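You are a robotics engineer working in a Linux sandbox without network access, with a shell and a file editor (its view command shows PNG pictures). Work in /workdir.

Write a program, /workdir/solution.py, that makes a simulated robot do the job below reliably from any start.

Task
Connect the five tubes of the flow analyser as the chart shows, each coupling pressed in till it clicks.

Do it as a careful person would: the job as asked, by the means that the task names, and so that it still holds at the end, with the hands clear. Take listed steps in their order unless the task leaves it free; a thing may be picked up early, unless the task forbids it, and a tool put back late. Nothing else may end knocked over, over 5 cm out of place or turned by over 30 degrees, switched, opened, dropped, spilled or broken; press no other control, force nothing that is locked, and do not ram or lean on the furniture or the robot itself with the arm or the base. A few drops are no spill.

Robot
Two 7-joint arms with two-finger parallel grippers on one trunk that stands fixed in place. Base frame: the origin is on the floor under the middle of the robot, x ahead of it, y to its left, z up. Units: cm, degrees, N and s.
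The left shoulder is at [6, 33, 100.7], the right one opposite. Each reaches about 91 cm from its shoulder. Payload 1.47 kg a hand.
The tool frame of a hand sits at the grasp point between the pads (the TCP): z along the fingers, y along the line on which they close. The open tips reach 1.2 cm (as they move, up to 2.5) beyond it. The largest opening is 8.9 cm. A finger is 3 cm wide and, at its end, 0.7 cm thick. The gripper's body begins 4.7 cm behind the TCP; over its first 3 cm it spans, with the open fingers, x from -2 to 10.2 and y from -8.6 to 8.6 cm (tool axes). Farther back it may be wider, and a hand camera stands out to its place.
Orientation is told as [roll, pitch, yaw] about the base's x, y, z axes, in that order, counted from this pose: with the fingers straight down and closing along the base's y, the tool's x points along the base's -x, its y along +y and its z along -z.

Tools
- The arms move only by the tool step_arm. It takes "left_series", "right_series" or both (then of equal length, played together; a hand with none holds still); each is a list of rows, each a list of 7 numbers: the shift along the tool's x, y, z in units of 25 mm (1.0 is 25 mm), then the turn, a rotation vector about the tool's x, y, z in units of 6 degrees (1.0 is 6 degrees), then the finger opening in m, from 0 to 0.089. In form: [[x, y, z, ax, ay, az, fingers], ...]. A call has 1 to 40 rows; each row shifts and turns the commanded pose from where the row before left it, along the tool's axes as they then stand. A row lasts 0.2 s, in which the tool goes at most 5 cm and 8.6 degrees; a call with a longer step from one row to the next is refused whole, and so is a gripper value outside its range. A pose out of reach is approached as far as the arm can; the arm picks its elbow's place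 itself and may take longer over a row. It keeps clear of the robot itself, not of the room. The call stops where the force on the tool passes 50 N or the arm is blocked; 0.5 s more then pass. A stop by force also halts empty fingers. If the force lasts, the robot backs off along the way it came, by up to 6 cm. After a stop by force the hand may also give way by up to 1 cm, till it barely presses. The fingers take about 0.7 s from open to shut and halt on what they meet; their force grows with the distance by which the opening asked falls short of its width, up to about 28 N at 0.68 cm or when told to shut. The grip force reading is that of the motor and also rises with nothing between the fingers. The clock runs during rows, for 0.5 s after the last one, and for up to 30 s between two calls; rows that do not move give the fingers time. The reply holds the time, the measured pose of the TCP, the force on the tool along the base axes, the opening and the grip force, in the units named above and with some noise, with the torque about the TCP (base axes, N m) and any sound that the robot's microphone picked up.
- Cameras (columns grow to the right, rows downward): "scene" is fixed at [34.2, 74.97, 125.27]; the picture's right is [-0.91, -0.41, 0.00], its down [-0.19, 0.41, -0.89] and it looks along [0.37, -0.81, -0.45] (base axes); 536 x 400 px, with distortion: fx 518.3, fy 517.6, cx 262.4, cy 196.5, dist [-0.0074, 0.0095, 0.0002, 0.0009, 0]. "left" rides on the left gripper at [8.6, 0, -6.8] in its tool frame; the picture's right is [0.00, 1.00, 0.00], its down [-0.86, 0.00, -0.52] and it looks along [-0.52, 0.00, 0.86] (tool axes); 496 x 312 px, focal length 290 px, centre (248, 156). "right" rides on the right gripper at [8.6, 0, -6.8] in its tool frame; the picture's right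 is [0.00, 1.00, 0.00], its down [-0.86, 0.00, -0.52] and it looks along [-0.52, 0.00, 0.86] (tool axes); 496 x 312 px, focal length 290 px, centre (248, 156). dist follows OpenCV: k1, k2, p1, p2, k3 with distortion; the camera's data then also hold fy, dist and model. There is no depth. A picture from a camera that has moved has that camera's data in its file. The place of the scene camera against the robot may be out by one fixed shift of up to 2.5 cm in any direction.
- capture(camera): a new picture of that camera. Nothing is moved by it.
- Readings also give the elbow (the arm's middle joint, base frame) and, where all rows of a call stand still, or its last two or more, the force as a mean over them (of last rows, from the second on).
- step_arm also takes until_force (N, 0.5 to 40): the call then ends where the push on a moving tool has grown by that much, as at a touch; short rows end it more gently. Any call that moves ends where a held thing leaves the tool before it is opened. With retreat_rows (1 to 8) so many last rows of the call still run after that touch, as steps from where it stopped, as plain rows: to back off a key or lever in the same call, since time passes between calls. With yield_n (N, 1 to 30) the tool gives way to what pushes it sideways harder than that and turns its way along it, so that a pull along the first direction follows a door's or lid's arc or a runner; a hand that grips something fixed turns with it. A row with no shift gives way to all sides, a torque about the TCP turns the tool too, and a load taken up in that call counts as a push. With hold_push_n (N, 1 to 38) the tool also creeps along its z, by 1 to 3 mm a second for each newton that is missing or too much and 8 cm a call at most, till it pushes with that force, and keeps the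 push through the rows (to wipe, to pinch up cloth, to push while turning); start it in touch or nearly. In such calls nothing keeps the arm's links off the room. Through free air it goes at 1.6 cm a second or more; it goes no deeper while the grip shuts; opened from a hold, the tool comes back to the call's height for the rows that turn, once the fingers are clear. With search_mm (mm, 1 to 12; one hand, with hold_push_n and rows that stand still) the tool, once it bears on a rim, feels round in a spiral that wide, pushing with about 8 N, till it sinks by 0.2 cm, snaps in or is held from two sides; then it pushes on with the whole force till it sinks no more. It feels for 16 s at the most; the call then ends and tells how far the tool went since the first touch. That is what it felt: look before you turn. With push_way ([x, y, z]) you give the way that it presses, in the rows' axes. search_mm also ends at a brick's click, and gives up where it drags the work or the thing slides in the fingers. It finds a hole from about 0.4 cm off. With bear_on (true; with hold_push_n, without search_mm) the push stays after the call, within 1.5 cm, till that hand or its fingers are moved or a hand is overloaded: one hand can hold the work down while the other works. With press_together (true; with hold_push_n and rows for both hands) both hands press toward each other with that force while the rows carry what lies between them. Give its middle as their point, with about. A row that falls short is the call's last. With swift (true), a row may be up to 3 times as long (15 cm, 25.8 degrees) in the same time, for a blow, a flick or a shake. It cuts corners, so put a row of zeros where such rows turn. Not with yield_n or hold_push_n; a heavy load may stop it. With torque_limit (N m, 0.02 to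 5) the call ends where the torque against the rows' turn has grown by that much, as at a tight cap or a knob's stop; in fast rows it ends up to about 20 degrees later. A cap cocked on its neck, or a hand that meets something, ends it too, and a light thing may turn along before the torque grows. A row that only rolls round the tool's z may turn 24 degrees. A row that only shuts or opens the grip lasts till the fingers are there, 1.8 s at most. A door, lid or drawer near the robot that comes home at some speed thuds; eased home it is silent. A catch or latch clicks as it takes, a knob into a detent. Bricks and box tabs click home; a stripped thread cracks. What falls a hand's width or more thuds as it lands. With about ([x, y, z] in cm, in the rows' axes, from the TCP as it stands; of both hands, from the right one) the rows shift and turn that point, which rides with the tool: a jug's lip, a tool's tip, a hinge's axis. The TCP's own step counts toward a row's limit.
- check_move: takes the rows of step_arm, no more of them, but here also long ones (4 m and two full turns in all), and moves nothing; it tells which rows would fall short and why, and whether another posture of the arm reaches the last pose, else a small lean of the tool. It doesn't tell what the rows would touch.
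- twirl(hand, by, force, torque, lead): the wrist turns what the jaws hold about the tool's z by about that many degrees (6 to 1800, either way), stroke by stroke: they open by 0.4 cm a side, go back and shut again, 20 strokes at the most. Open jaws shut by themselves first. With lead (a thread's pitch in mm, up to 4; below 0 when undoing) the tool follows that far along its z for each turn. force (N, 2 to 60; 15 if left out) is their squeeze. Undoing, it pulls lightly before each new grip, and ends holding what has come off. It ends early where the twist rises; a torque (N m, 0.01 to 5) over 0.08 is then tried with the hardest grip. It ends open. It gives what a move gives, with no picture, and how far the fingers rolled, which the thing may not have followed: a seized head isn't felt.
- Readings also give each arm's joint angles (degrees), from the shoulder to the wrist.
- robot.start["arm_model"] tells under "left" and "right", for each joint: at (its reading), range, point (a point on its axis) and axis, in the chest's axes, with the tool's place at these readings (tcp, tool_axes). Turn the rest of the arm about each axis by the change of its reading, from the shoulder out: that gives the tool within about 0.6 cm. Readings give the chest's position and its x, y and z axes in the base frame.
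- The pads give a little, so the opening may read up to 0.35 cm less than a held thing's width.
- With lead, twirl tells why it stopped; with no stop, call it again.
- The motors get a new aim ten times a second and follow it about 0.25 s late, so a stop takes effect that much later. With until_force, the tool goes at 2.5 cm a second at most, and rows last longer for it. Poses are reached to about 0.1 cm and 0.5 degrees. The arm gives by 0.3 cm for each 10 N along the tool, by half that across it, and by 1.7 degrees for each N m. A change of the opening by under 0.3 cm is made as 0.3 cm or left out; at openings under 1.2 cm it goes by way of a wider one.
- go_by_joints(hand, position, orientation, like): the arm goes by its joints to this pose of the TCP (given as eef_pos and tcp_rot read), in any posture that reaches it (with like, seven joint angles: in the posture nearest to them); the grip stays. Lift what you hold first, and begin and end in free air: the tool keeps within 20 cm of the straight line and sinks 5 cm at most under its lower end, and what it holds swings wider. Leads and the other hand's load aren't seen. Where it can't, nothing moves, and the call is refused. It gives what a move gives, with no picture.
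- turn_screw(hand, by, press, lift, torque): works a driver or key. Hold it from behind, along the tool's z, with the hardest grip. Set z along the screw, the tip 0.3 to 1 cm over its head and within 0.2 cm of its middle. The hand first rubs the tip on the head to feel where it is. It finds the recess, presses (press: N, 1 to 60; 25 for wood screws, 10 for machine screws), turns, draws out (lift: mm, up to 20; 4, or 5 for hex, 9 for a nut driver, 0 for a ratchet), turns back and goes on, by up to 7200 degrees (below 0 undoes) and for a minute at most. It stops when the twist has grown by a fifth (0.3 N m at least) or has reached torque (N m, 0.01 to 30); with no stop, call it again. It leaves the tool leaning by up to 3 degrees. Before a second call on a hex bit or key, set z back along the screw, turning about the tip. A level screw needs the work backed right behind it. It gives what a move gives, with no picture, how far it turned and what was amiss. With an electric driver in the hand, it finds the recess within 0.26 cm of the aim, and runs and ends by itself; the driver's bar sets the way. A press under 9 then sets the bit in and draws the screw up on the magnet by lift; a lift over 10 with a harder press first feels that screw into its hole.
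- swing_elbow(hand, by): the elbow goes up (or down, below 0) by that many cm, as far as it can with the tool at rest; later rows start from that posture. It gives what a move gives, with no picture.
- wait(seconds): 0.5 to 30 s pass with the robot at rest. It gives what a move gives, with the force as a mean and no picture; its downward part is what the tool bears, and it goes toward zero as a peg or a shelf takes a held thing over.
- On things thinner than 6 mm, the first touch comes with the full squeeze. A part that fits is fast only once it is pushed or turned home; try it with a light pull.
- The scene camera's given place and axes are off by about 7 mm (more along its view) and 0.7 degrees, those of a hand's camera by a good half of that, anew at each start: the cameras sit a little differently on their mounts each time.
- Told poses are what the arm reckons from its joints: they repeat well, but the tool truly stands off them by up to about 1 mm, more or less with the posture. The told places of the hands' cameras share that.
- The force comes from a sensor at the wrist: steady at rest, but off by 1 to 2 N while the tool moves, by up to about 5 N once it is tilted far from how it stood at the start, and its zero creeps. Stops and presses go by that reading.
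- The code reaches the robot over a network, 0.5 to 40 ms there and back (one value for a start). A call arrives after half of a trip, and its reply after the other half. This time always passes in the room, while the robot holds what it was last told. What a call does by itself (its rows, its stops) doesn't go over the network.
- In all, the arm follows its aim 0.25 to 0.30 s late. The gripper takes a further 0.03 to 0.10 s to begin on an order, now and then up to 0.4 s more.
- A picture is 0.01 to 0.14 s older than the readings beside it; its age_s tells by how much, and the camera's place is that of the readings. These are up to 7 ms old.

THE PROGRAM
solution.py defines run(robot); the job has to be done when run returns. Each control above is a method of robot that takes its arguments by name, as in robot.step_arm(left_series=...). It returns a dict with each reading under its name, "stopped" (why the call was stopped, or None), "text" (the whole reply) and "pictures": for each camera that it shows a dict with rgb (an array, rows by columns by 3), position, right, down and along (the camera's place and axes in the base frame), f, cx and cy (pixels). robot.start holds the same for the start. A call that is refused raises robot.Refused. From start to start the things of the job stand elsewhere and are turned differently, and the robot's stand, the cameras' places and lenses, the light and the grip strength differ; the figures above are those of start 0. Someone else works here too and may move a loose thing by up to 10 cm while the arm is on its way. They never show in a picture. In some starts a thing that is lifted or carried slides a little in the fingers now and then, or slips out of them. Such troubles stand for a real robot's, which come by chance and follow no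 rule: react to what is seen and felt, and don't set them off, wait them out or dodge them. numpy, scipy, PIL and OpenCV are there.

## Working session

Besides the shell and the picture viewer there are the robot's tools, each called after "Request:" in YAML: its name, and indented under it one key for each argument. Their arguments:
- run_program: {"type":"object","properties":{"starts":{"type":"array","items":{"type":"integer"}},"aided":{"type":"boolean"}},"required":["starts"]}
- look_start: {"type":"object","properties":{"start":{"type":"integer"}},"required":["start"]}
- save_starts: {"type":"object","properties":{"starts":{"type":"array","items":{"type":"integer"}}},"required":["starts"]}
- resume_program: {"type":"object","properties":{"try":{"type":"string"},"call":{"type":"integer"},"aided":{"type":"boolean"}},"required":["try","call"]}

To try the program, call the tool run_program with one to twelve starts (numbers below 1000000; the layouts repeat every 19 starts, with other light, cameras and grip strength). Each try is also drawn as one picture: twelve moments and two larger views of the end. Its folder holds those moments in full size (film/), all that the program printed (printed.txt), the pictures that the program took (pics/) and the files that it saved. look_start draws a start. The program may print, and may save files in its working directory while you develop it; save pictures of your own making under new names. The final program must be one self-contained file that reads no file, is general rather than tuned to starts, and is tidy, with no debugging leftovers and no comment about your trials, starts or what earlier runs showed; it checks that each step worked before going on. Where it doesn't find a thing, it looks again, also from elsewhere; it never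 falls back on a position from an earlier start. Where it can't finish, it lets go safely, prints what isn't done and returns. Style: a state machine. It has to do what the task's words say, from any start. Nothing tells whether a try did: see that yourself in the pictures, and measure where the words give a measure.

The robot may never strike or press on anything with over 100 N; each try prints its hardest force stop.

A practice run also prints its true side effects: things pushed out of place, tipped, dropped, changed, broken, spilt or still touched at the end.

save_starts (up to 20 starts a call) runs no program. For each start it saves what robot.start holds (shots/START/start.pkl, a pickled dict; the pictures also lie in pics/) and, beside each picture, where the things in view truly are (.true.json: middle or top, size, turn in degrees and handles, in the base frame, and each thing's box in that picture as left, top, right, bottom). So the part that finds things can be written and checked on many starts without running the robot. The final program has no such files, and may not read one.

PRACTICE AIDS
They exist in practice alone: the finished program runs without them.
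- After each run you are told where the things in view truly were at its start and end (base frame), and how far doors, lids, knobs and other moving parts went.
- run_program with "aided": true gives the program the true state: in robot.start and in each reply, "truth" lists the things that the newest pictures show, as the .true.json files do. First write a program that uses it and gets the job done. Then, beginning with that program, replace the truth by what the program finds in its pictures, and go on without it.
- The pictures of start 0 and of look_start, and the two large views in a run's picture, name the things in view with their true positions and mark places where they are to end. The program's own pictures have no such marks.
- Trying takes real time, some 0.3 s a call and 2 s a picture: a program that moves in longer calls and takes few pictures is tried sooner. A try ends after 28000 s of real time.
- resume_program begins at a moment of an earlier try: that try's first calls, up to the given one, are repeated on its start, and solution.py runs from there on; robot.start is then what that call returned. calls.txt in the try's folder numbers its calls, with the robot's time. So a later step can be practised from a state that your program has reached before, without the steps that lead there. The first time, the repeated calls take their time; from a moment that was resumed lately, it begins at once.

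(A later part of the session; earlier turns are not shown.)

View /workdir/v/b.png

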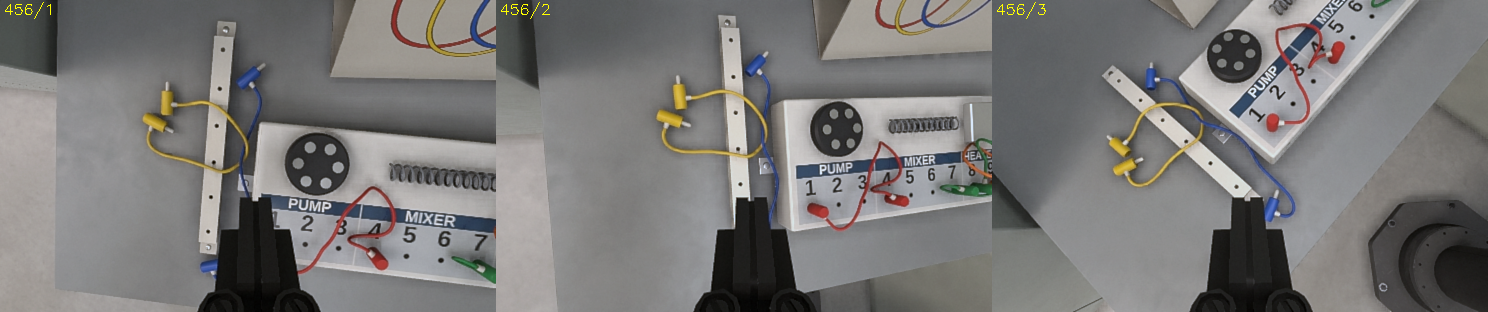

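View /workdir/v/a.png

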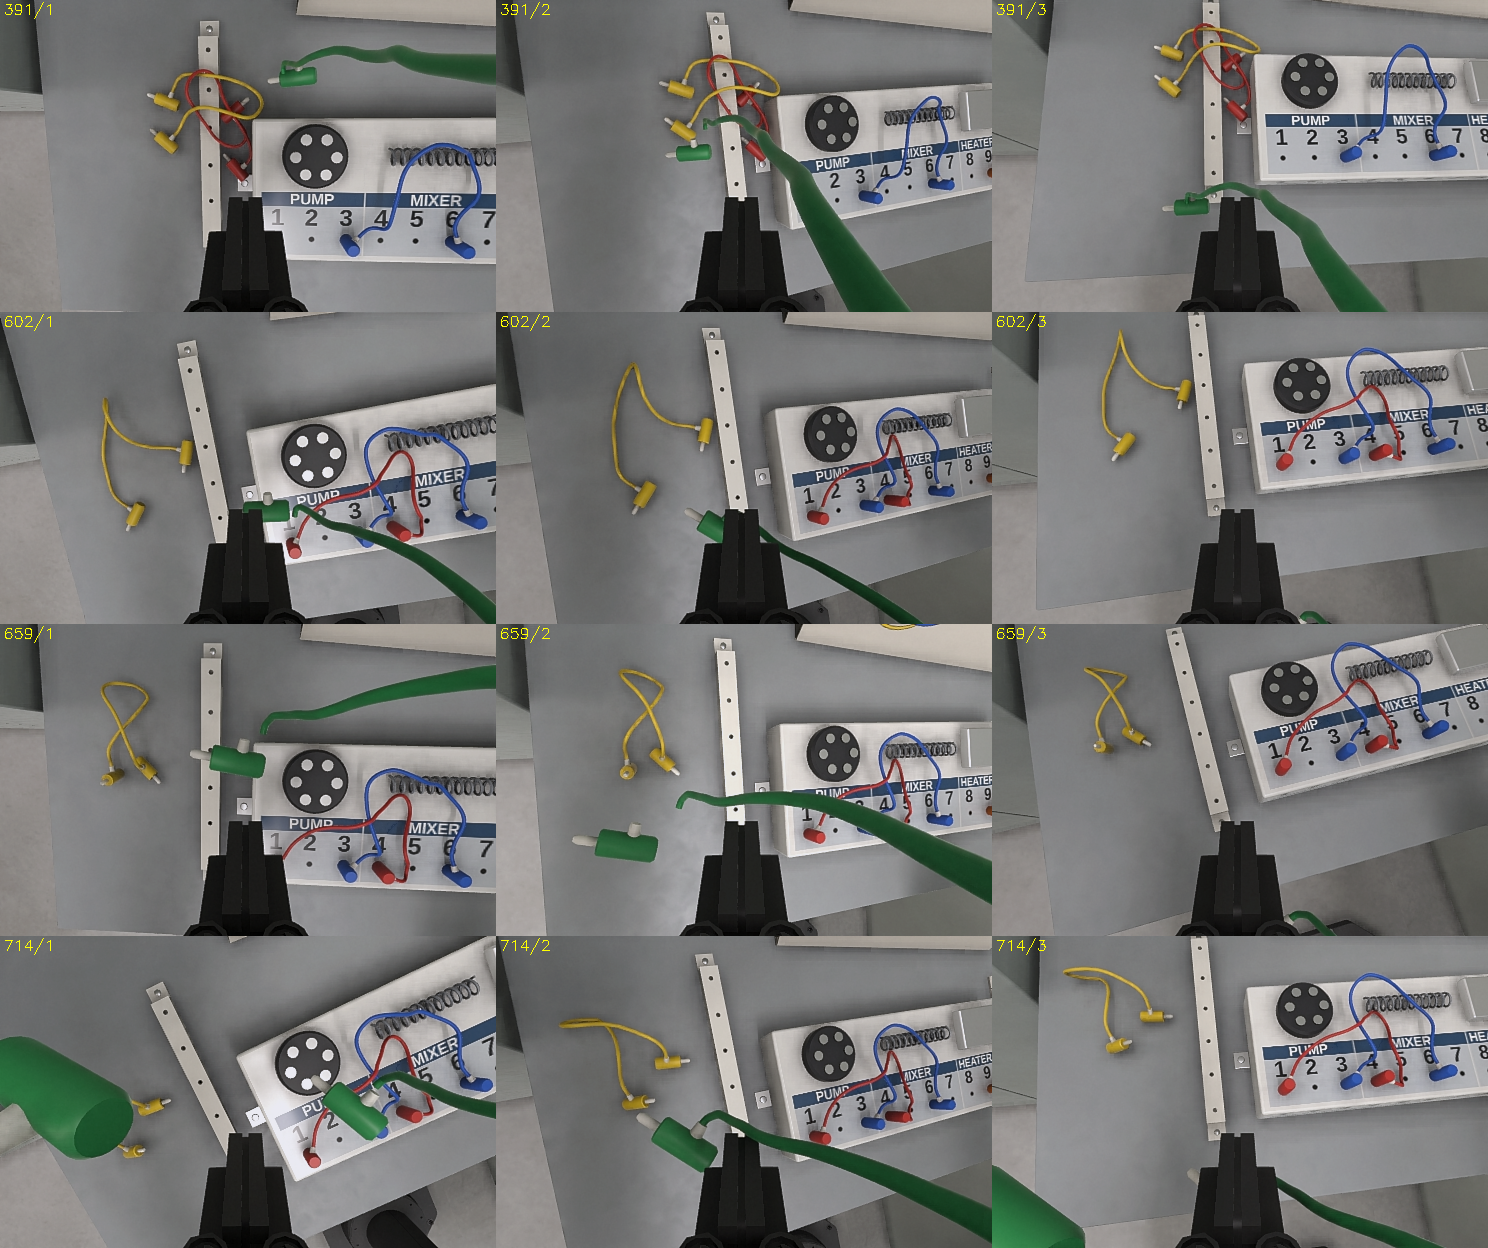

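```bash
cd /workdir && ls && wc -l src/* && cp -r src old/src_run025_base && cat src/60_job.py
```

```text
base.py
calls.py
dbg.sh
dev.py
ed.py
fake.py
fake_all.txt
hs.py
lg.py
lint.py
mk.py
mkcases.py
off.py
old
pic.py
pics
runs
shots
show.py
solution.py
src
start0
t_a.py
t_any.py
t_cal.py
t_cam.py
t_carry.py
t_col.py
t_cov.py
t_cross.py
t_drift.py
t_ease.py
t_elbow.py
t_f.py
t_find.py
t_fit.py
t_g.py
t_gap.py
t_gj.py
t_hand.py
t_hand2.py
t_hang.py
t_hit.py
t_loop.py
t_meas.py
t_meas2.py
t_mov.py
t_null.py
t_o.py
t_off.py
t_opt.py
t_or2.py
t_ori.py
t_pinch.py
t_press.py
t_reach.py
t_seat.py
t_slip.py
t_take.py
t_tr.py
t_why.py
t_x.py
tools.py
v
x_press.py
x_survey.py
    62 src/00_head.py
   100 src/10_math.py
   188 src/20_arm.py
   257 src/30_rig.py
   126 src/40_view.py
   167 src/45_analyser.py
   217 src/50_tubes.py
   286 src/55_couplings.py
   750 src/60_job.py
  2153 total


# ---------------------------------------------------------------- the job

class Job:
    """The state machine. Each state is a method that does one step, checks it, and gives the next state."""

    # Eyes and targets on the analyser's left side, measured from the middle of its ports.
    SURVEY = [((2, 10, 39), (5, 18, -5)), ((14, 20, 34), (9, 22, -5)),
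              ((8, 36, 34), (7, 25, -5)), ((-7, 27, 35), (1, 23, -5))]
    FRONT_SURVEY = [((-11, 20, 31), (-8, 18, -5)), ((-7, 6, 32), (-8, 10, -5))]
    CLOSE_LOOK = (2, 4, 27), (0, 3, 0)
    CHART_LOOK = (5, 5, 33), (26, 3, 1)
    STAND_OFF, HOVER, CLEAR_HEIGHT, TETHER, SWEEP = 13.0, 4.0, 12.0, 21.0, 1.1
    WIDE_GAPE, NARROW_GAPE = 4.2, 2.3
    # In fingers that slant far from its axis, a coupling turns while it is pressed in.
    SLANT_COST = (-0.45, 0.15, 0.55, 0.75, 0.85, 1.05), (0.8, 0, 0, 0.3, 3, 5)
    GUARD, HARD_TAKE, MOST_SETBACKS = 7.0, 15.0, 16

    def __init__(self, robot):
        self.rig = Rig(robot)
        self.random = self.rig.random
        self.analyser = self.chart = self.hold = self.load = None
        self.seated, self.tubes, self.tried_points = {}, {}, []
        self.views, self.grips, self.rounds = [], [], 0
        self.coupling = self.far_end = self.rider = None
        self.strand, self.tried_grips = np.zeros((0, 3)), []
        self.spare_end, self.look_further = False, True
        self.setbacks = 0

    def run(self):
        state = self.find_analyser
        while state:
            try:
                state = state()
            except Setback as setback:
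                print(f"Setback: {setback}.")
                self.setbacks += 1
                state = self.recover

    # ---- what is known

    def port(self, number):
        return self.analyser.to_base(PORTS[number])

    def open_ports(self, colour):
        return [number for number in self.chart[colour] if number not in self.seated]

    def port_of(self, colour, hand):
        """The number of that port of this colour which is on the hand's side."""
        return max(self.chart[colour], key=lambda number: SIDE[hand] * PORTS[number, 1])

    def seated_middle(self, number):
        return self.port(number) + (TIP_OFFSET - SEATED_DEPTH) * UP

    def note_seated(self, number, colour):
        self.seated[number] = colour
        self.rig.room.put(f"port {number}", (-0.7, -0.7, -BODY_HALF), (0.7, 0.7, BODY_HALF), self.seated_middle(number))

    def note_open(self, number):
        del self.seated[number], self.rig.room.boxes[f"port {number}"]

    def note_loose_things(self):
        """Tells the rig of the plugged tubes' loops and of the tube that a hand has."""
        balls = [np.zeros((0, 4))]
        balls += [np.insert(tube.points[::4], 3, 0.5, axis=1) for c, tube in self.tubes.items() if not self.open_ports(c)]
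        self.rig.loops = np.vstack(balls)
        if self.hold:
            tool = self.rig.pose(self.hold.hand)
            plugged = [self.seated_middle(n) for n in self.chart[self.hold.colour] if n in self.seated]
            for end in self.hold.ends:
                known = [self.coupling[0]] if self.coupling and end is self.hold.ends[0] else plugged
                bottom, radius = (known[0], 2.5) if known else (self.hold.hanging(tool, end), 4.0)
                balls.append(string_of_balls(self.hold.joint(tool, end), bottom, radius))
        self.rig.loose = np.vstack(balls)

    def look(self, hand, eye, target, scatter=3.0):
        """A view by this hand from a place on its own side of the analyser, or None."""
        eye, target = self.analyser.to_base(np.array([eye, target]) * [1, SIDE[hand], 1])
        self.rig.shut(hand)
        view = self.rig.look_from(hand, eye, target, scatter)
        if view is None:
            self.rig.park(OTHER[hand])
            view = self.rig.look_from(hand, eye, target, 2 * scatter)
        return view

    # ---- states: looking

    def find_analyser(self):
        rig = self.rig
        rig.room.put("table", (45, -100, 0), (200, 100, 88))
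        rig.fingers("left", 0)
        for y in (10, 0, 20, -8, 28):
            view = rig.look_from("left", np.array([63.0, y, 119]), np.array([67.0, y - 10, 78]))
            self.analyser = view and find_analyser(view)
            if self.analyser:
                self.analyser.furnish(rig.room)
                put_chart(rig.room, self.analyser.to_base((23, 0, 7.5)), self.analyser.turn)
                self.views = [view]
                return self.calibrate
        print("Not done: the analyser can't be found, so no tube is connected.")
        return None

    def calibrate(self):
        for hand in HANDS[::-1]:
            self.views += filter(None, [self.look(hand, *self.CLOSE_LOOK), self.look(hand, *self.SURVEY[0])])
        self.analyser.calibrate(self.views)
        self.analyser.furnish(self.rig.room)
        return self.read_chart

    def read_chart(self):
        readings = []
        for attempt in range(8):
            view = self.look(HANDS[attempt % 2], *self.CHART_LOOK, scatter=2.0 + attempt)
            readings += filter(None, [view and read_chart(view)])
            if len(readings) > 1 and readings[-1][0] == readings[-2][0]:
                self.chart, middle, turn = readings[-1]
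                put_chart(self.rig.room, middle, turn)
                return self.survey
        print("Not done: the chart can't be read, so no tube is connected.")
        return None

    def survey(self):
        """Looks over the whole table: traces the tubes, and sees whether the plugged couplings are still in."""
        places = self.SURVEY + self.FRONT_SURVEY * self.look_further
        views = [view for hand in HANDS for place in places if (view := self.look(hand, *place))]
        self.look_further = False
        if self.views:
            self.analyser.calibrate(self.views + views)
            self.analyser.furnish(self.rig.room)
            self.views = []
        for number, colour in list(self.seated.items()):
            if not shows_coupling(views, colour, self.port(number) + 2.2 * UP):
                self.note_open(number)
        if len(self.seated) == len(PORTS):
            return self.finish
        low, high = self.analyser.middle + [(-22, -52, TABLE_LEVEL + 0.1), (34, 52, 13)]
        self.tubes = {colour: Tube(views, colour, self.rig.room, low, high) for colour in COLOURS}
        self.note_loose_things()
        return self.unplug if any(len(self.open_ports(colour)) == 1 for colour in COLOURS) else self.pinch

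    # ---- states: picking a tube up

    def burden(self, tube):
        """A cost for doing this tube now: high if others are in its way, low if it is in theirs."""
        cost = 0.0
        for other in self.tubes.values():
            if other is not tube and self.open_ports(other.colour):
                cost += min(12, np.interp(tube.rises_over(other), [-0.3, 0.3], [8, 1]).sum())
                cost += 12 * any(other.distance(self.port(number)) < 1.6 for number in self.chart[tube.colour])
        u, v, _ = self.analyser.to_local(tube.course).T
        return cost - 6 * min(1, np.mean((u > -3) & (np.abs(v) < 21)) * 4) - 8 * (tube.colour == self.rider)

    def pinch_options(self, tube):
        """The pinches on this tube that an arm can make: cost, hand, posture at the stand-off, pinch."""
        rig = self.rig
        clutter = np.vstack([other.balls() for other in self.tubes.values() if other is not tube])
        found = [pinch for spot in tube.spots() for pinch in pinches(spot, clutter, rig.room, rig.arms.values())]
        for pinch in found:
            pinch.cost += 3 * sum(norm(pinch.spot.point - point) < 1.5 for point in self.tried_points)
        found = sorted(found, key=lambda pinch: pinch.cost)[:500]
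        if not found:
            return []
        poses = tuple(np.array(part) for part in zip(*(pinch.pose for pinch in found)))
        costs, options = np.array([pinch.cost for pinch in found]), []
        for hand in HANDS:
            arm = rig.arms[hand]
            q, index = arm.postures(*poses)
            if not len(q):
                continue
            back, made = arm.follow(q, backed(pick(poses, index), self.STAND_OFF), 2)
            gap = np.minimum(rig.link_gap(hand, q), rig.room_gaps(hand, back[:, -1], self.NARROW_GAPE).min(axis=1))
            cost = costs[index] + 4 * np.maximum(arm.strain(q), arm.strain(back[:, -1])) + np.maximum(0, 4 - gap)
            best = [i for i in np.argsort(cost) if made[i] and gap[i] > 2 and Arm.plain(back[i, -1])][:4]
            options += [(cost[i], hand, back[i, -1], found[index[i]]) for i in best]
        return options

    def pinch(self):
        """Takes the next tube between the finger tips of one hand."""
        rig, options = self.rig, []
        tubes = [(self.burden(tube), tube) for colour, tube in self.tubes.items() if self.open_ports(colour) and len(tube.course)]
        for burden, tube in sorted(tubes, key=lambda pair: pair[0]):
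            if not options or burden + 1 < min(option[0] for option in options):
                options += [(burden + cost, *rest) for cost, *rest in self.pinch_options(tube)]
        for _, hand, posture, pinch in sorted(options, key=lambda option: option[0])[:6]:
            rig.park(OTHER[hand])
            rig.fingers(hand, pinch.spot.opening)
            if rig.travel(hand, posture):
                break
        else:
            raise Setback("no loose tube is seen where a hand can take it")
        self.tried_points.append(pinch.spot.point)
        try:
            self.close_on(hand, pinch)
        except Setback:
            rig.let_go(hand, pinch.spot.opening)
            raise
        self.hold, self.far_end, self.rider = pinch.hold(hand), pinch.spot.far_end, None
        self.spare_end = len(self.hold.ends) > 1
        return self.lift

    def close_on(self, hand, pinch):
        rig, colour = self.rig, pinch.spot.colour
        if not rig.glide({hand: backed(pinch.pose, 6)}):
            raise Setback(f"the {hand} hand doesn't get over the {colour} tube")
        offset = pinch.offset(rig.look(hand))
        if offset is None:
            raise Setback(f"the {colour} tube is no longer where it was seen")
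        pose = pinch.pose[0] + offset, pinch.pose[1]
        if not rig.glide({hand: backed(pose, 1.0)}, step=0.6, until_force=4):
            raise Setback(f"the {hand} hand met something over the {colour} tube")
        if not rig.glide({hand: backed(pose, -0.35 * pinch.shallow)}, step=0.15, until_force=2.5):
            rig.glide({hand: backed(rig.pose(hand), 0.05)})
        rig.fingers(hand, 0)
        if not 0.15 < rig.width(hand) < pinch.spot.widest:
            raise Setback(f"the {hand} hand closed on nothing, or on more than the {colour} tube")

    def unplug(self):
        """Takes a tube that has only one end plugged by that end, and draws it out to begin anew."""
        rig = self.rig
        number, colour = next((n, c) for n, c in self.seated.items() if self.open_ports(c))
        hand, middle = "left" if PORTS[number, 1] > 0 else "right", self.seated_middle(number)
        rig.park(OTHER[hand])
        views = []
        for _ in range(3):
            views += filter(None, [rig.look_round(hand, middle, 20, views)])
        (_, frame), _ = oriented(views, colour, (middle, frame_from(-UP, X)))
        slants, turns = self.random.uniform(-0.45, 1.0, 120), np.pi * self.random.integers(2, size=120)
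        grips = grip_pose(upright(self.port(number), -SEATED_DEPTH, np.full(120, bearing(frame[:, 0]))), slants, turns)
        self.note_open(number)
        q, index = rig.arms[hand].postures(*grips)
        back, made = rig.arms[hand].follow(q, backed(pick(grips, index), self.STAND_OFF), 2)
        cost = np.where(made & Arm.plain(back[:, -1]), self.seat_cost(hand, q) + np.abs(slants[index] - 0.4), np.inf)
        self.note_seated(number, colour)
        rig.fingers(hand, self.NARROW_GAPE + 0.4)
        choice = next((index[i] for i in np.argsort(cost)[:5] if cost[i] < np.inf and rig.travel(hand, back[i, -1])), None)
        if choice is None:
            raise Setback(f"the {hand} hand has no way to the coupling in port {number + 1}")
        pos, frame = pick(grips, choice)
        rig.glide({hand: backed((pos, frame), 6)}, until_force=self.GUARD)
        if rig.glide({hand: (pos + self.analyser.offset(rig.look(hand)), frame)}, step=0.6, until_force=4):
            rig.fingers(hand, 0)
        if not 1.3 < rig.width(hand) < 1.65:
            rig.let_go(hand, self.NARROW_GAPE + 0.4)
            raise Setback(f"the {hand} hand doesn't get hold of the coupling in port {number + 1}")
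        pos, frame = rig.pose(hand)
        self.hold = Load(hand, colour, (pos, frame), (middle, frame @ about(Y, -slants[choice]) @ about(UP, turns[choice]))).hold()
        self.note_open(number)
        rig.glide({hand: (pos + 2.5 * UP, frame)}, step=0.3, until_force=30)
        self.far_end, self.spare_end = middle, False
        return self.lift

    # ---- states: letting a tube hang

    def holding_poses(self, hold, places, most_tilt=1.0):
        """Poses of the holding hand, rolled and leaning at random, that hold the tube at these places; and their rolls."""
        count, arm, (_, frame) = len(places), self.rig.arms[hold.hand], self.rig.pose(hold.hand)
        tilt = self.random.uniform(0, most_tilt, (count, 1))
        fingers = np.sin(tilt) * heading(bearing(places - arm.shoulder) + self.random.normal(0, 0.5, count)) - np.cos(tilt) * UP
        rolls = arm.roll_sense * (self.random.uniform(arm.low[6], arm.high[6], count) - self.rig.joints(hold.hand)[0, 6])
        frames = tipping(frame[:, 2], fingers) @ frame @ about(UP, rolls)
        return (places - apply(frames, hold.point), frames), rolls

    def exchange_places(self, hold, count):
        """Places, drawn at random, from which the tube may hang between the arms."""
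        height = Hold.SAG * hold.longest + self.CLEAR_HEIGHT
        return self.analyser.to_base(self.random.uniform((-9, -22, height - 6), (8, 22, height + 10), (count, 3)))

    def exposure(self, hold, tools, first=None):
        """A cost for holding the tube at these poses: low if its ends hang over the analyser, clear of the plugged tubes
< truncated lines 349-565 >
...]) for i in np.argsort(cost)[:5] if cost[i] < np.inf]
        if stay < 4 + 2.5 * self.rounds and self.rounds < 7:
            return self.take
        move, goal, roll, coupling = self.presentation(seatings) if self.rounds < 6 else (np.inf,) * 4
        if self.spare_end and (min(stay, move) > self.HARD_TAKE or self.rounds > 3):
            return self.change_ends
        if stay < move + 2 and self.rounds < 7:
            return self.take
        if move == np.inf:
            raise Setback(f"the {hold.colour} coupling can't be brought where it can be taken")
        self.make_way(goal, roll)
        self.move_hold(goal, roll)
        self.coupling = coupling
        return self.inspect

    def make_way(self, goal, roll):
        """Parks the free hand if it is near the way that the holding hand or its tube will go."""
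        rig, hold = self.rig, self.hold
        way, _ = rig.arms[hold.hand].follow(rig.joints(hold.hand), goal, 10, roll)
        other, tube = rig.balls(OTHER[hold.hand]), hold.strands(rig.arms[hold.hand].forward(way[0]))
        gaps = gap_between(rig.balls(hold.hand, way[0]), other), gap_between((tube, np.full(tube.shape[1], 3.0)), other)
        if np.min(gaps) < 4:
            rig.park(OTHER[hold.hand])
        if rig.glides(hold.hand, pick(goal, None), roll, count=10)[1][0] == np.inf:
            raise Setback(f"the {hold.hand} hand has no room to turn the {hold.colour} tube")

    def take(self):
        """The free hand takes the hanging coupling by its top end."""
        rig, hold, hand = self.rig, self.hold, OTHER[self.hold.hand]
        self.note_loose_things()
        rig.fingers(hand, self.WIDE_GAPE)
        grip = next((grip for posture, *grip in self.grips if rig.travel(hand, posture)), None)
        if grip is None:
            self.rounds += 1
            return self.inspect
        self.tried_grips.append(grip)
        planned = self.coupling
        if not rig.glide({hand: backed(grip_pose(planned, *grip), self.STAND_OFF)}):
            return self.try_again
        for distance, manner in ((5.0, {"step": 1.6}), (0.0, {"step": 1.0, "until_force": 5})):
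            self.views.append(rig.look(hand))
            coupling, shares = fit_body(self.views, hold.colour, self.coupling, [0.7, 0.7, 0.7, 0.2, 0.2], slack=6.0)
            turned, _ = oriented(self.views, hold.colour, coupling)
            if shares[-1] < 0.45 or norm(turn_between(planned[1], turned[1])) > 0.85:
                return self.try_again
            self.coupling = between(coupling, turned, 0.5)
            if not rig.glide({hand: backed(grip_pose(self.coupling, *grip), distance)}, **manner):
                return self.try_again
        rig.fingers(hand, 0)
        if not 1.3 < rig.width(hand) < 1.65:
            return self.try_again
        self.load, self.coupling, self.rounds = Load(hand, hold.colour, rig.pose(hand), self.coupling), None, 0
        return self.carry if hold.load else self.hand_over

    def try_again(self):
        """Draws back from a coupling that wasn't taken well, to look at it afresh."""
        self.rig.let_go(OTHER[self.hold.hand], self.WIDE_GAPE)
        self.check_hold()
        self.coupling = None
        self.rounds += 1
        return self.inspect

    def escort(self, way, anchor, tether):
        """A move of the holding hand that keeps it near the anchor while the other arm goes this way: cost, goal, roll."""
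        rig, hold, count = self.rig, self.hold, 900
        rise = self.random.uniform(-0.1, 1.3, (count, 1))
        ways = np.cos(rise) * heading(self.random.uniform(-np.pi, np.pi, count)) + np.sin(rise) * UP
        places = anchor + ways * tether * self.random.uniform(0.7, 1.0, (count, 1))
        poses, rolls = self.holding_poses(hold, places)
        mine, cost = rig.glides(hold.hand, poses, rolls, len(way), alone=False)
        others = [rig.balls(self.load.hand, q[None], self.NARROW_GAPE) for q in way]
        apart = np.min([gap_between(rig.balls(hold.hand, q), other) for q, other in zip(mine.swapaxes(0, 1), others)], axis=0)
        tube = np.linspace(anchor, places, 12, axis=1)[:, 3:]
        cost += 1.5 * np.maximum(0, 5 - apart) + np.maximum(0, 2 - gap_between((tube, np.zeros(9)), others[-1]))
        cost += 0.6 * np.abs(rolls) + 0.3 * np.maximum(0, -8 - self.analyser.to_local(places)[:, 0])
        cost[apart < 1.2] = np.inf
        return cost.min(), pick(poses, cost.argmin()), rolls[cost.argmin()]

    def move_both(self, goals, rolls):
        """Moves the loaded hand and the one that has the tube's other end, slowly. Tells whether nothing held them back."""
        arrived = self.rig.glide(goals, rolls, until_force=self.GUARD + 2)
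        self.check_load()
        return arrived

    def check_load(self):
        if self.rig.width(self.load.hand) < 1.2:
            raise Setback(f"the {self.load.colour} coupling slipped out of the {self.load.hand} hand")

    def hand_over(self):
        """The pinching hand lets go, so that the tube hangs from the coupling that was taken; a low one is raised first."""
        rig, old, new = self.rig, self.hold, self.load.hold()
        tether = norm(old.place(rig.pose(old.hand)) - new.place(rig.pose(new.hand))) - 4.5
        if tether > 8 and (plan := self.dangling(new, alone=False)):
            way, goal, roll = plan
            cost, aside, twist = self.escort(way, new.place(goal), tether)
            if cost < np.inf:
                self.move_both({new.hand: goal, old.hand: aside}, {new.hand: roll, old.hand: twist})
        self.hold, self.load, self.spare_end = new, None, False
        rig.let_go(old.hand, 2.5)
        self.note_loose_things()
        rig.park(old.hand)
        return self.dangle

    # ---- states: plugging

    def approaches(self, start, ways):
        """Straight moves from the postures start that bring the load over its port, with its spigot heading these ways.

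        Gives their goals, their rolls, the postures on the way and down into the port, and their costs.
        """
        rig, load, hand = self.rig, self.load, self.load.hand
        port = self.port(self.port_of(load.colour, hand))
        above, seats = (load.tool(upright(port, height, ways)) for height in (self.HOVER, -SEATED_DEPTH))
        rolls = rig.arms[hand].rolls_to(start, above[1])
        way, cost = rig.glides(hand, above, rolls, count=10, alone=not self.hold, start=start)
        down, made = rig.arms[hand].follow(way[:, -1], seats, 1)
        cost += self.seat_cost(hand, down[:, 0]) + self.spigot_cost(ways) + 0.3 * np.abs(rolls)
        return above, rolls, np.concatenate([way, down], axis=1), np.where(made, cost, np.inf)

    def carry(self):
        """Brings the coupling upright over its port, while the other hand, if it has the other end, keeps near."""
        rig, hand = self.rig, self.load.hand
        above, twists, way, cost = self.approaches(rig.joints(hand, 48), np.linspace(-np.pi, np.pi, 48, endpoint=False))
        plans = []
        for i in np.argsort(cost)[:7:3] if self.hold else [cost.argmin()]:
            goals, rolls, total = {hand: pick(above, i)}, {hand: twists[i]}, cost[i]
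            if self.hold and total < np.inf:
                extra, *move = self.escort(way[i], self.seated_middle(self.port_of(self.load.colour, hand)), self.TETHER)
                (goals[self.hold.hand], rolls[self.hold.hand]), total = move, total + extra
            plans.append((total, goals, rolls))
        total, goals, rolls = min(plans, key=lambda plan: plan[0])
        if total == np.inf:
            return self.ease
        arrived = self.move_both(goals, rolls) if self.hold else rig.glide(goals, rolls, step=1.6, turn=0.1, eased=True)
        self.check_load()
        return self.plug if arrived else self.ease

    def ease(self):
        """Brings the arms that have the tube into easier postures, from which there is a way to the port."""
        rig, own = self.rig, self.load.hold()
        self.rounds += 1
        if self.rounds > 4:
            raise Setback(f"the {own.hand} hand has no way to port {self.port_of(own.colour, own.hand) + 1}")
        rig.loose = rig.loops
        for hold, other in [(self.hold, own), (own, self.hold)] if self.hold else [(own, None)]:
            hand, arm, place = hold.hand, rig.arms[hold.hand], hold.place(rig.pose(hold.hand))
            anchor = other.place(rig.pose(other.hand)) if other else self.seated_middle(self.port_of(own.colour, OTHER[hand]))
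            leash, places = max(self.TETHER + 2, norm(place - anchor)), place + self.random.normal(0, 6, (1200, 3))
            places = places[norm(places - anchor) < leash - 2][:300]
            q, index = arm.postures(*self.holding_poses(hold, places, 0.9)[0])
            cost = 4 * arm.strain(q) + 0.3 * np.abs(q[:, 4:7:2]).sum(axis=1) + norm(q - rig.joints(hand))
            if hold is own:
                cost += np.minimum(20, self.approaches(q, self.random.uniform(-np.pi, np.pi, len(q)))[3])
            fit = np.flatnonzero((rig.gaps(hand, q).min(axis=1) > rig.MARGIN) & Arm.plain(q))
            any(rig.travel(hand, q[i], anchor, leash + 1) for i in fit[np.argsort(cost[fit])][:8])
        self.check_load()
        return self.carry

    def touch_down(self, place, way, depth):
        """Lowers the load's pin at this place till it touches, or is this deep. Tells whether it came near freely."""
        rig, load = self.rig, self.load
        near, low = (pick(load.tool(upright(place, height, way)), 0) for height in (0.9, -depth))
        free = rig.glide({load.hand: near}, step=0.6, until_force=5)
        if free:
            rig.glide({load.hand: low}, step=0.25, until_force=3)
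        return free

    def clear_port(self, port, way, loops):
        """Runs the pin round the port, just over the panel, to push aside any tube that lies there."""
        rig, hand = self.rig, self.load.hand
        start = max(self.random.uniform(-np.pi, np.pi, 6),
                    key=lambda angle: min([1.5] + [loop.distance(port + self.SWEEP * heading(angle)) for loop in loops]))
        circle = self.SWEEP * heading(start + np.linspace(0, 2.7 * np.pi, 24))
        if self.touch_down(port + circle[0], way, 0.4):
            pos, frame = rig.pose(hand)
            rig.play({hand: [(pos, frame)] + [(pos + 0.08 * UP + point - circle[0], frame) for point in circle]}, until_force=5)

    def plug(self):
        """Sets the pin on the port, feels it in, and presses till it clicks."""
        rig, load, hand = self.rig, self.load, self.load.hand
        number = self.port_of(load.colour, hand)
        loops = [tube for colour, tube in self.tubes.items() if not self.open_ports(colour)]
        for attempt in range(5):
            view = rig.look(hand)
            load.measure(view, self.random, 0.15 if attempt else 0.5)
            port = self.port(number) + self.analyser.offset(view)
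            way = bearing(load.coupling(view.tool)[1][None, :, 0])
            if attempt or any(loop.distance(port) < 1.15 for loop in loops):
                self.clear_port(port, way, loops)
            if self.touch_down(port, way, SEATED_DEPTH):
                clicked = rig.heard("snap")
                rig.still_rows(hand, 6, hold_push_n=37, push_way=(-UP @ rig.pose(hand)[1]).tolist(), search_mm=6 + attempt,
                               about=load.middle.tolist())
                if clicked or rig.heard("snap"):
                    self.note_seated(number, load.colour)
                    return self.leave
            self.check_load()
            pos, frame = rig.pose(hand)
            rig.glide({hand: (pos + 3 * UP, frame)}, step=0.3, until_force=20)
        raise Setback(f"the {load.colour} coupling doesn't click into port {number + 1}")

    def leave(self):
        """Lets the plugged coupling go; and makes room for the other hand, if that has one still."""
        rig, hand = self.rig, self.load.hand
        self.load = None
        rig.fingers(hand, self.NARROW_GAPE)
        rig.glide({hand: backed(rig.pose(hand), 3)}, step=0.8, until_force=5)
        rig.let_go(hand, self.NARROW_GAPE, 12)
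        if not self.hold:
            return self.survey
        self.check_hold()
        self.note_loose_things()
        rig.park(hand)
        self.load, self.hold, self.rounds = self.hold.load, None, 0
        return self.carry

    # ---- states: ending, well or badly

    def convey(self, hold, place):
        """Moves the holding hand near this place by the analyser, feeling its way. Tells whether it got there."""
        rig, hand, count = self.rig, hold.hand, 600
        shifts = self.random.normal(0, 1, (count, 3)) * self.random.uniform(0, 9, (count, 1))
        poses, rolls = self.holding_poses(hold, self.analyser.to_base(place + shifts))
        cost = rig.glides(hand, poses, rolls)[1] + 0.6 * norm(shifts) + 0.7 * np.abs(rolls)
        cost += 2 * (len(hold.ends) > 1) * apply(poses[1], min(hold.ends, key=lambda end: end[1])[0])[:, 0]
        best = cost.argmin()
        return cost[best] < np.inf and rig.glide({hand: pick(poses, best)}, {hand: rolls[best]}, until_force=self.GUARD)

    def lay_down(self, hold):
        """Lays the tube on the hand's own side of the table, from front to back; or lowers it where it is held back.

        Its short end trails, so that another tube that hangs on it comes to lie on top.
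        """
        lane, height = 36 * SIDE[hold.hand], self.analyser.to_local(hold.place(self.rig.pose(hold.hand)))[2]
        length = Hold.SAG * hold.longest
        places = (1, lane, max(height, length) + 4), (1, lane, length - 4), (19, lane, -2.5)
        if len(self.open_ports(hold.colour)) < 2 or not all(self.convey(hold, place) for place in places):
            u, v, _ = self.analyser.to_local(hold.place(self.rig.pose(hold.hand)))
            self.convey(hold, (max(u, 3), v, -2.5))

    def recover(self):
        """Puts down whatever is held, and takes stock afresh."""
        rig, holds = self.rig, [hold for hold in (self.load and self.load.hold(), self.hold) if hold]
        self.load = self.hold = self.coupling = None
        self.views, self.look_further = [], True
        last = next((hold for hold in holds[::-1] if rig.width(hold.hand) > 0.12), None)
        for hold in sorted(holds, key=lambda hold: hold is last):
            if hold is last:
                self.lay_down(hold)
            rig.empty(hold.hand)
        if self.setbacks > self.MOST_SETBACKS + 2:
            return None
        return self.finish if self.setbacks > self.MOST_SETBACKS else self.survey if self.chart else self.find_analyser

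    def finish(self):
        undone = [c for c in COLOURS if not self.chart or self.open_ports(c)]
        print(f"Not done: tubes not fully connected: {', '.join(undone)}." if undone else "All five tubes are connected.")
        for hand in HANDS:
            self.rig.park(hand)
        return None


def run(robot):
    Job(robot).run()
```

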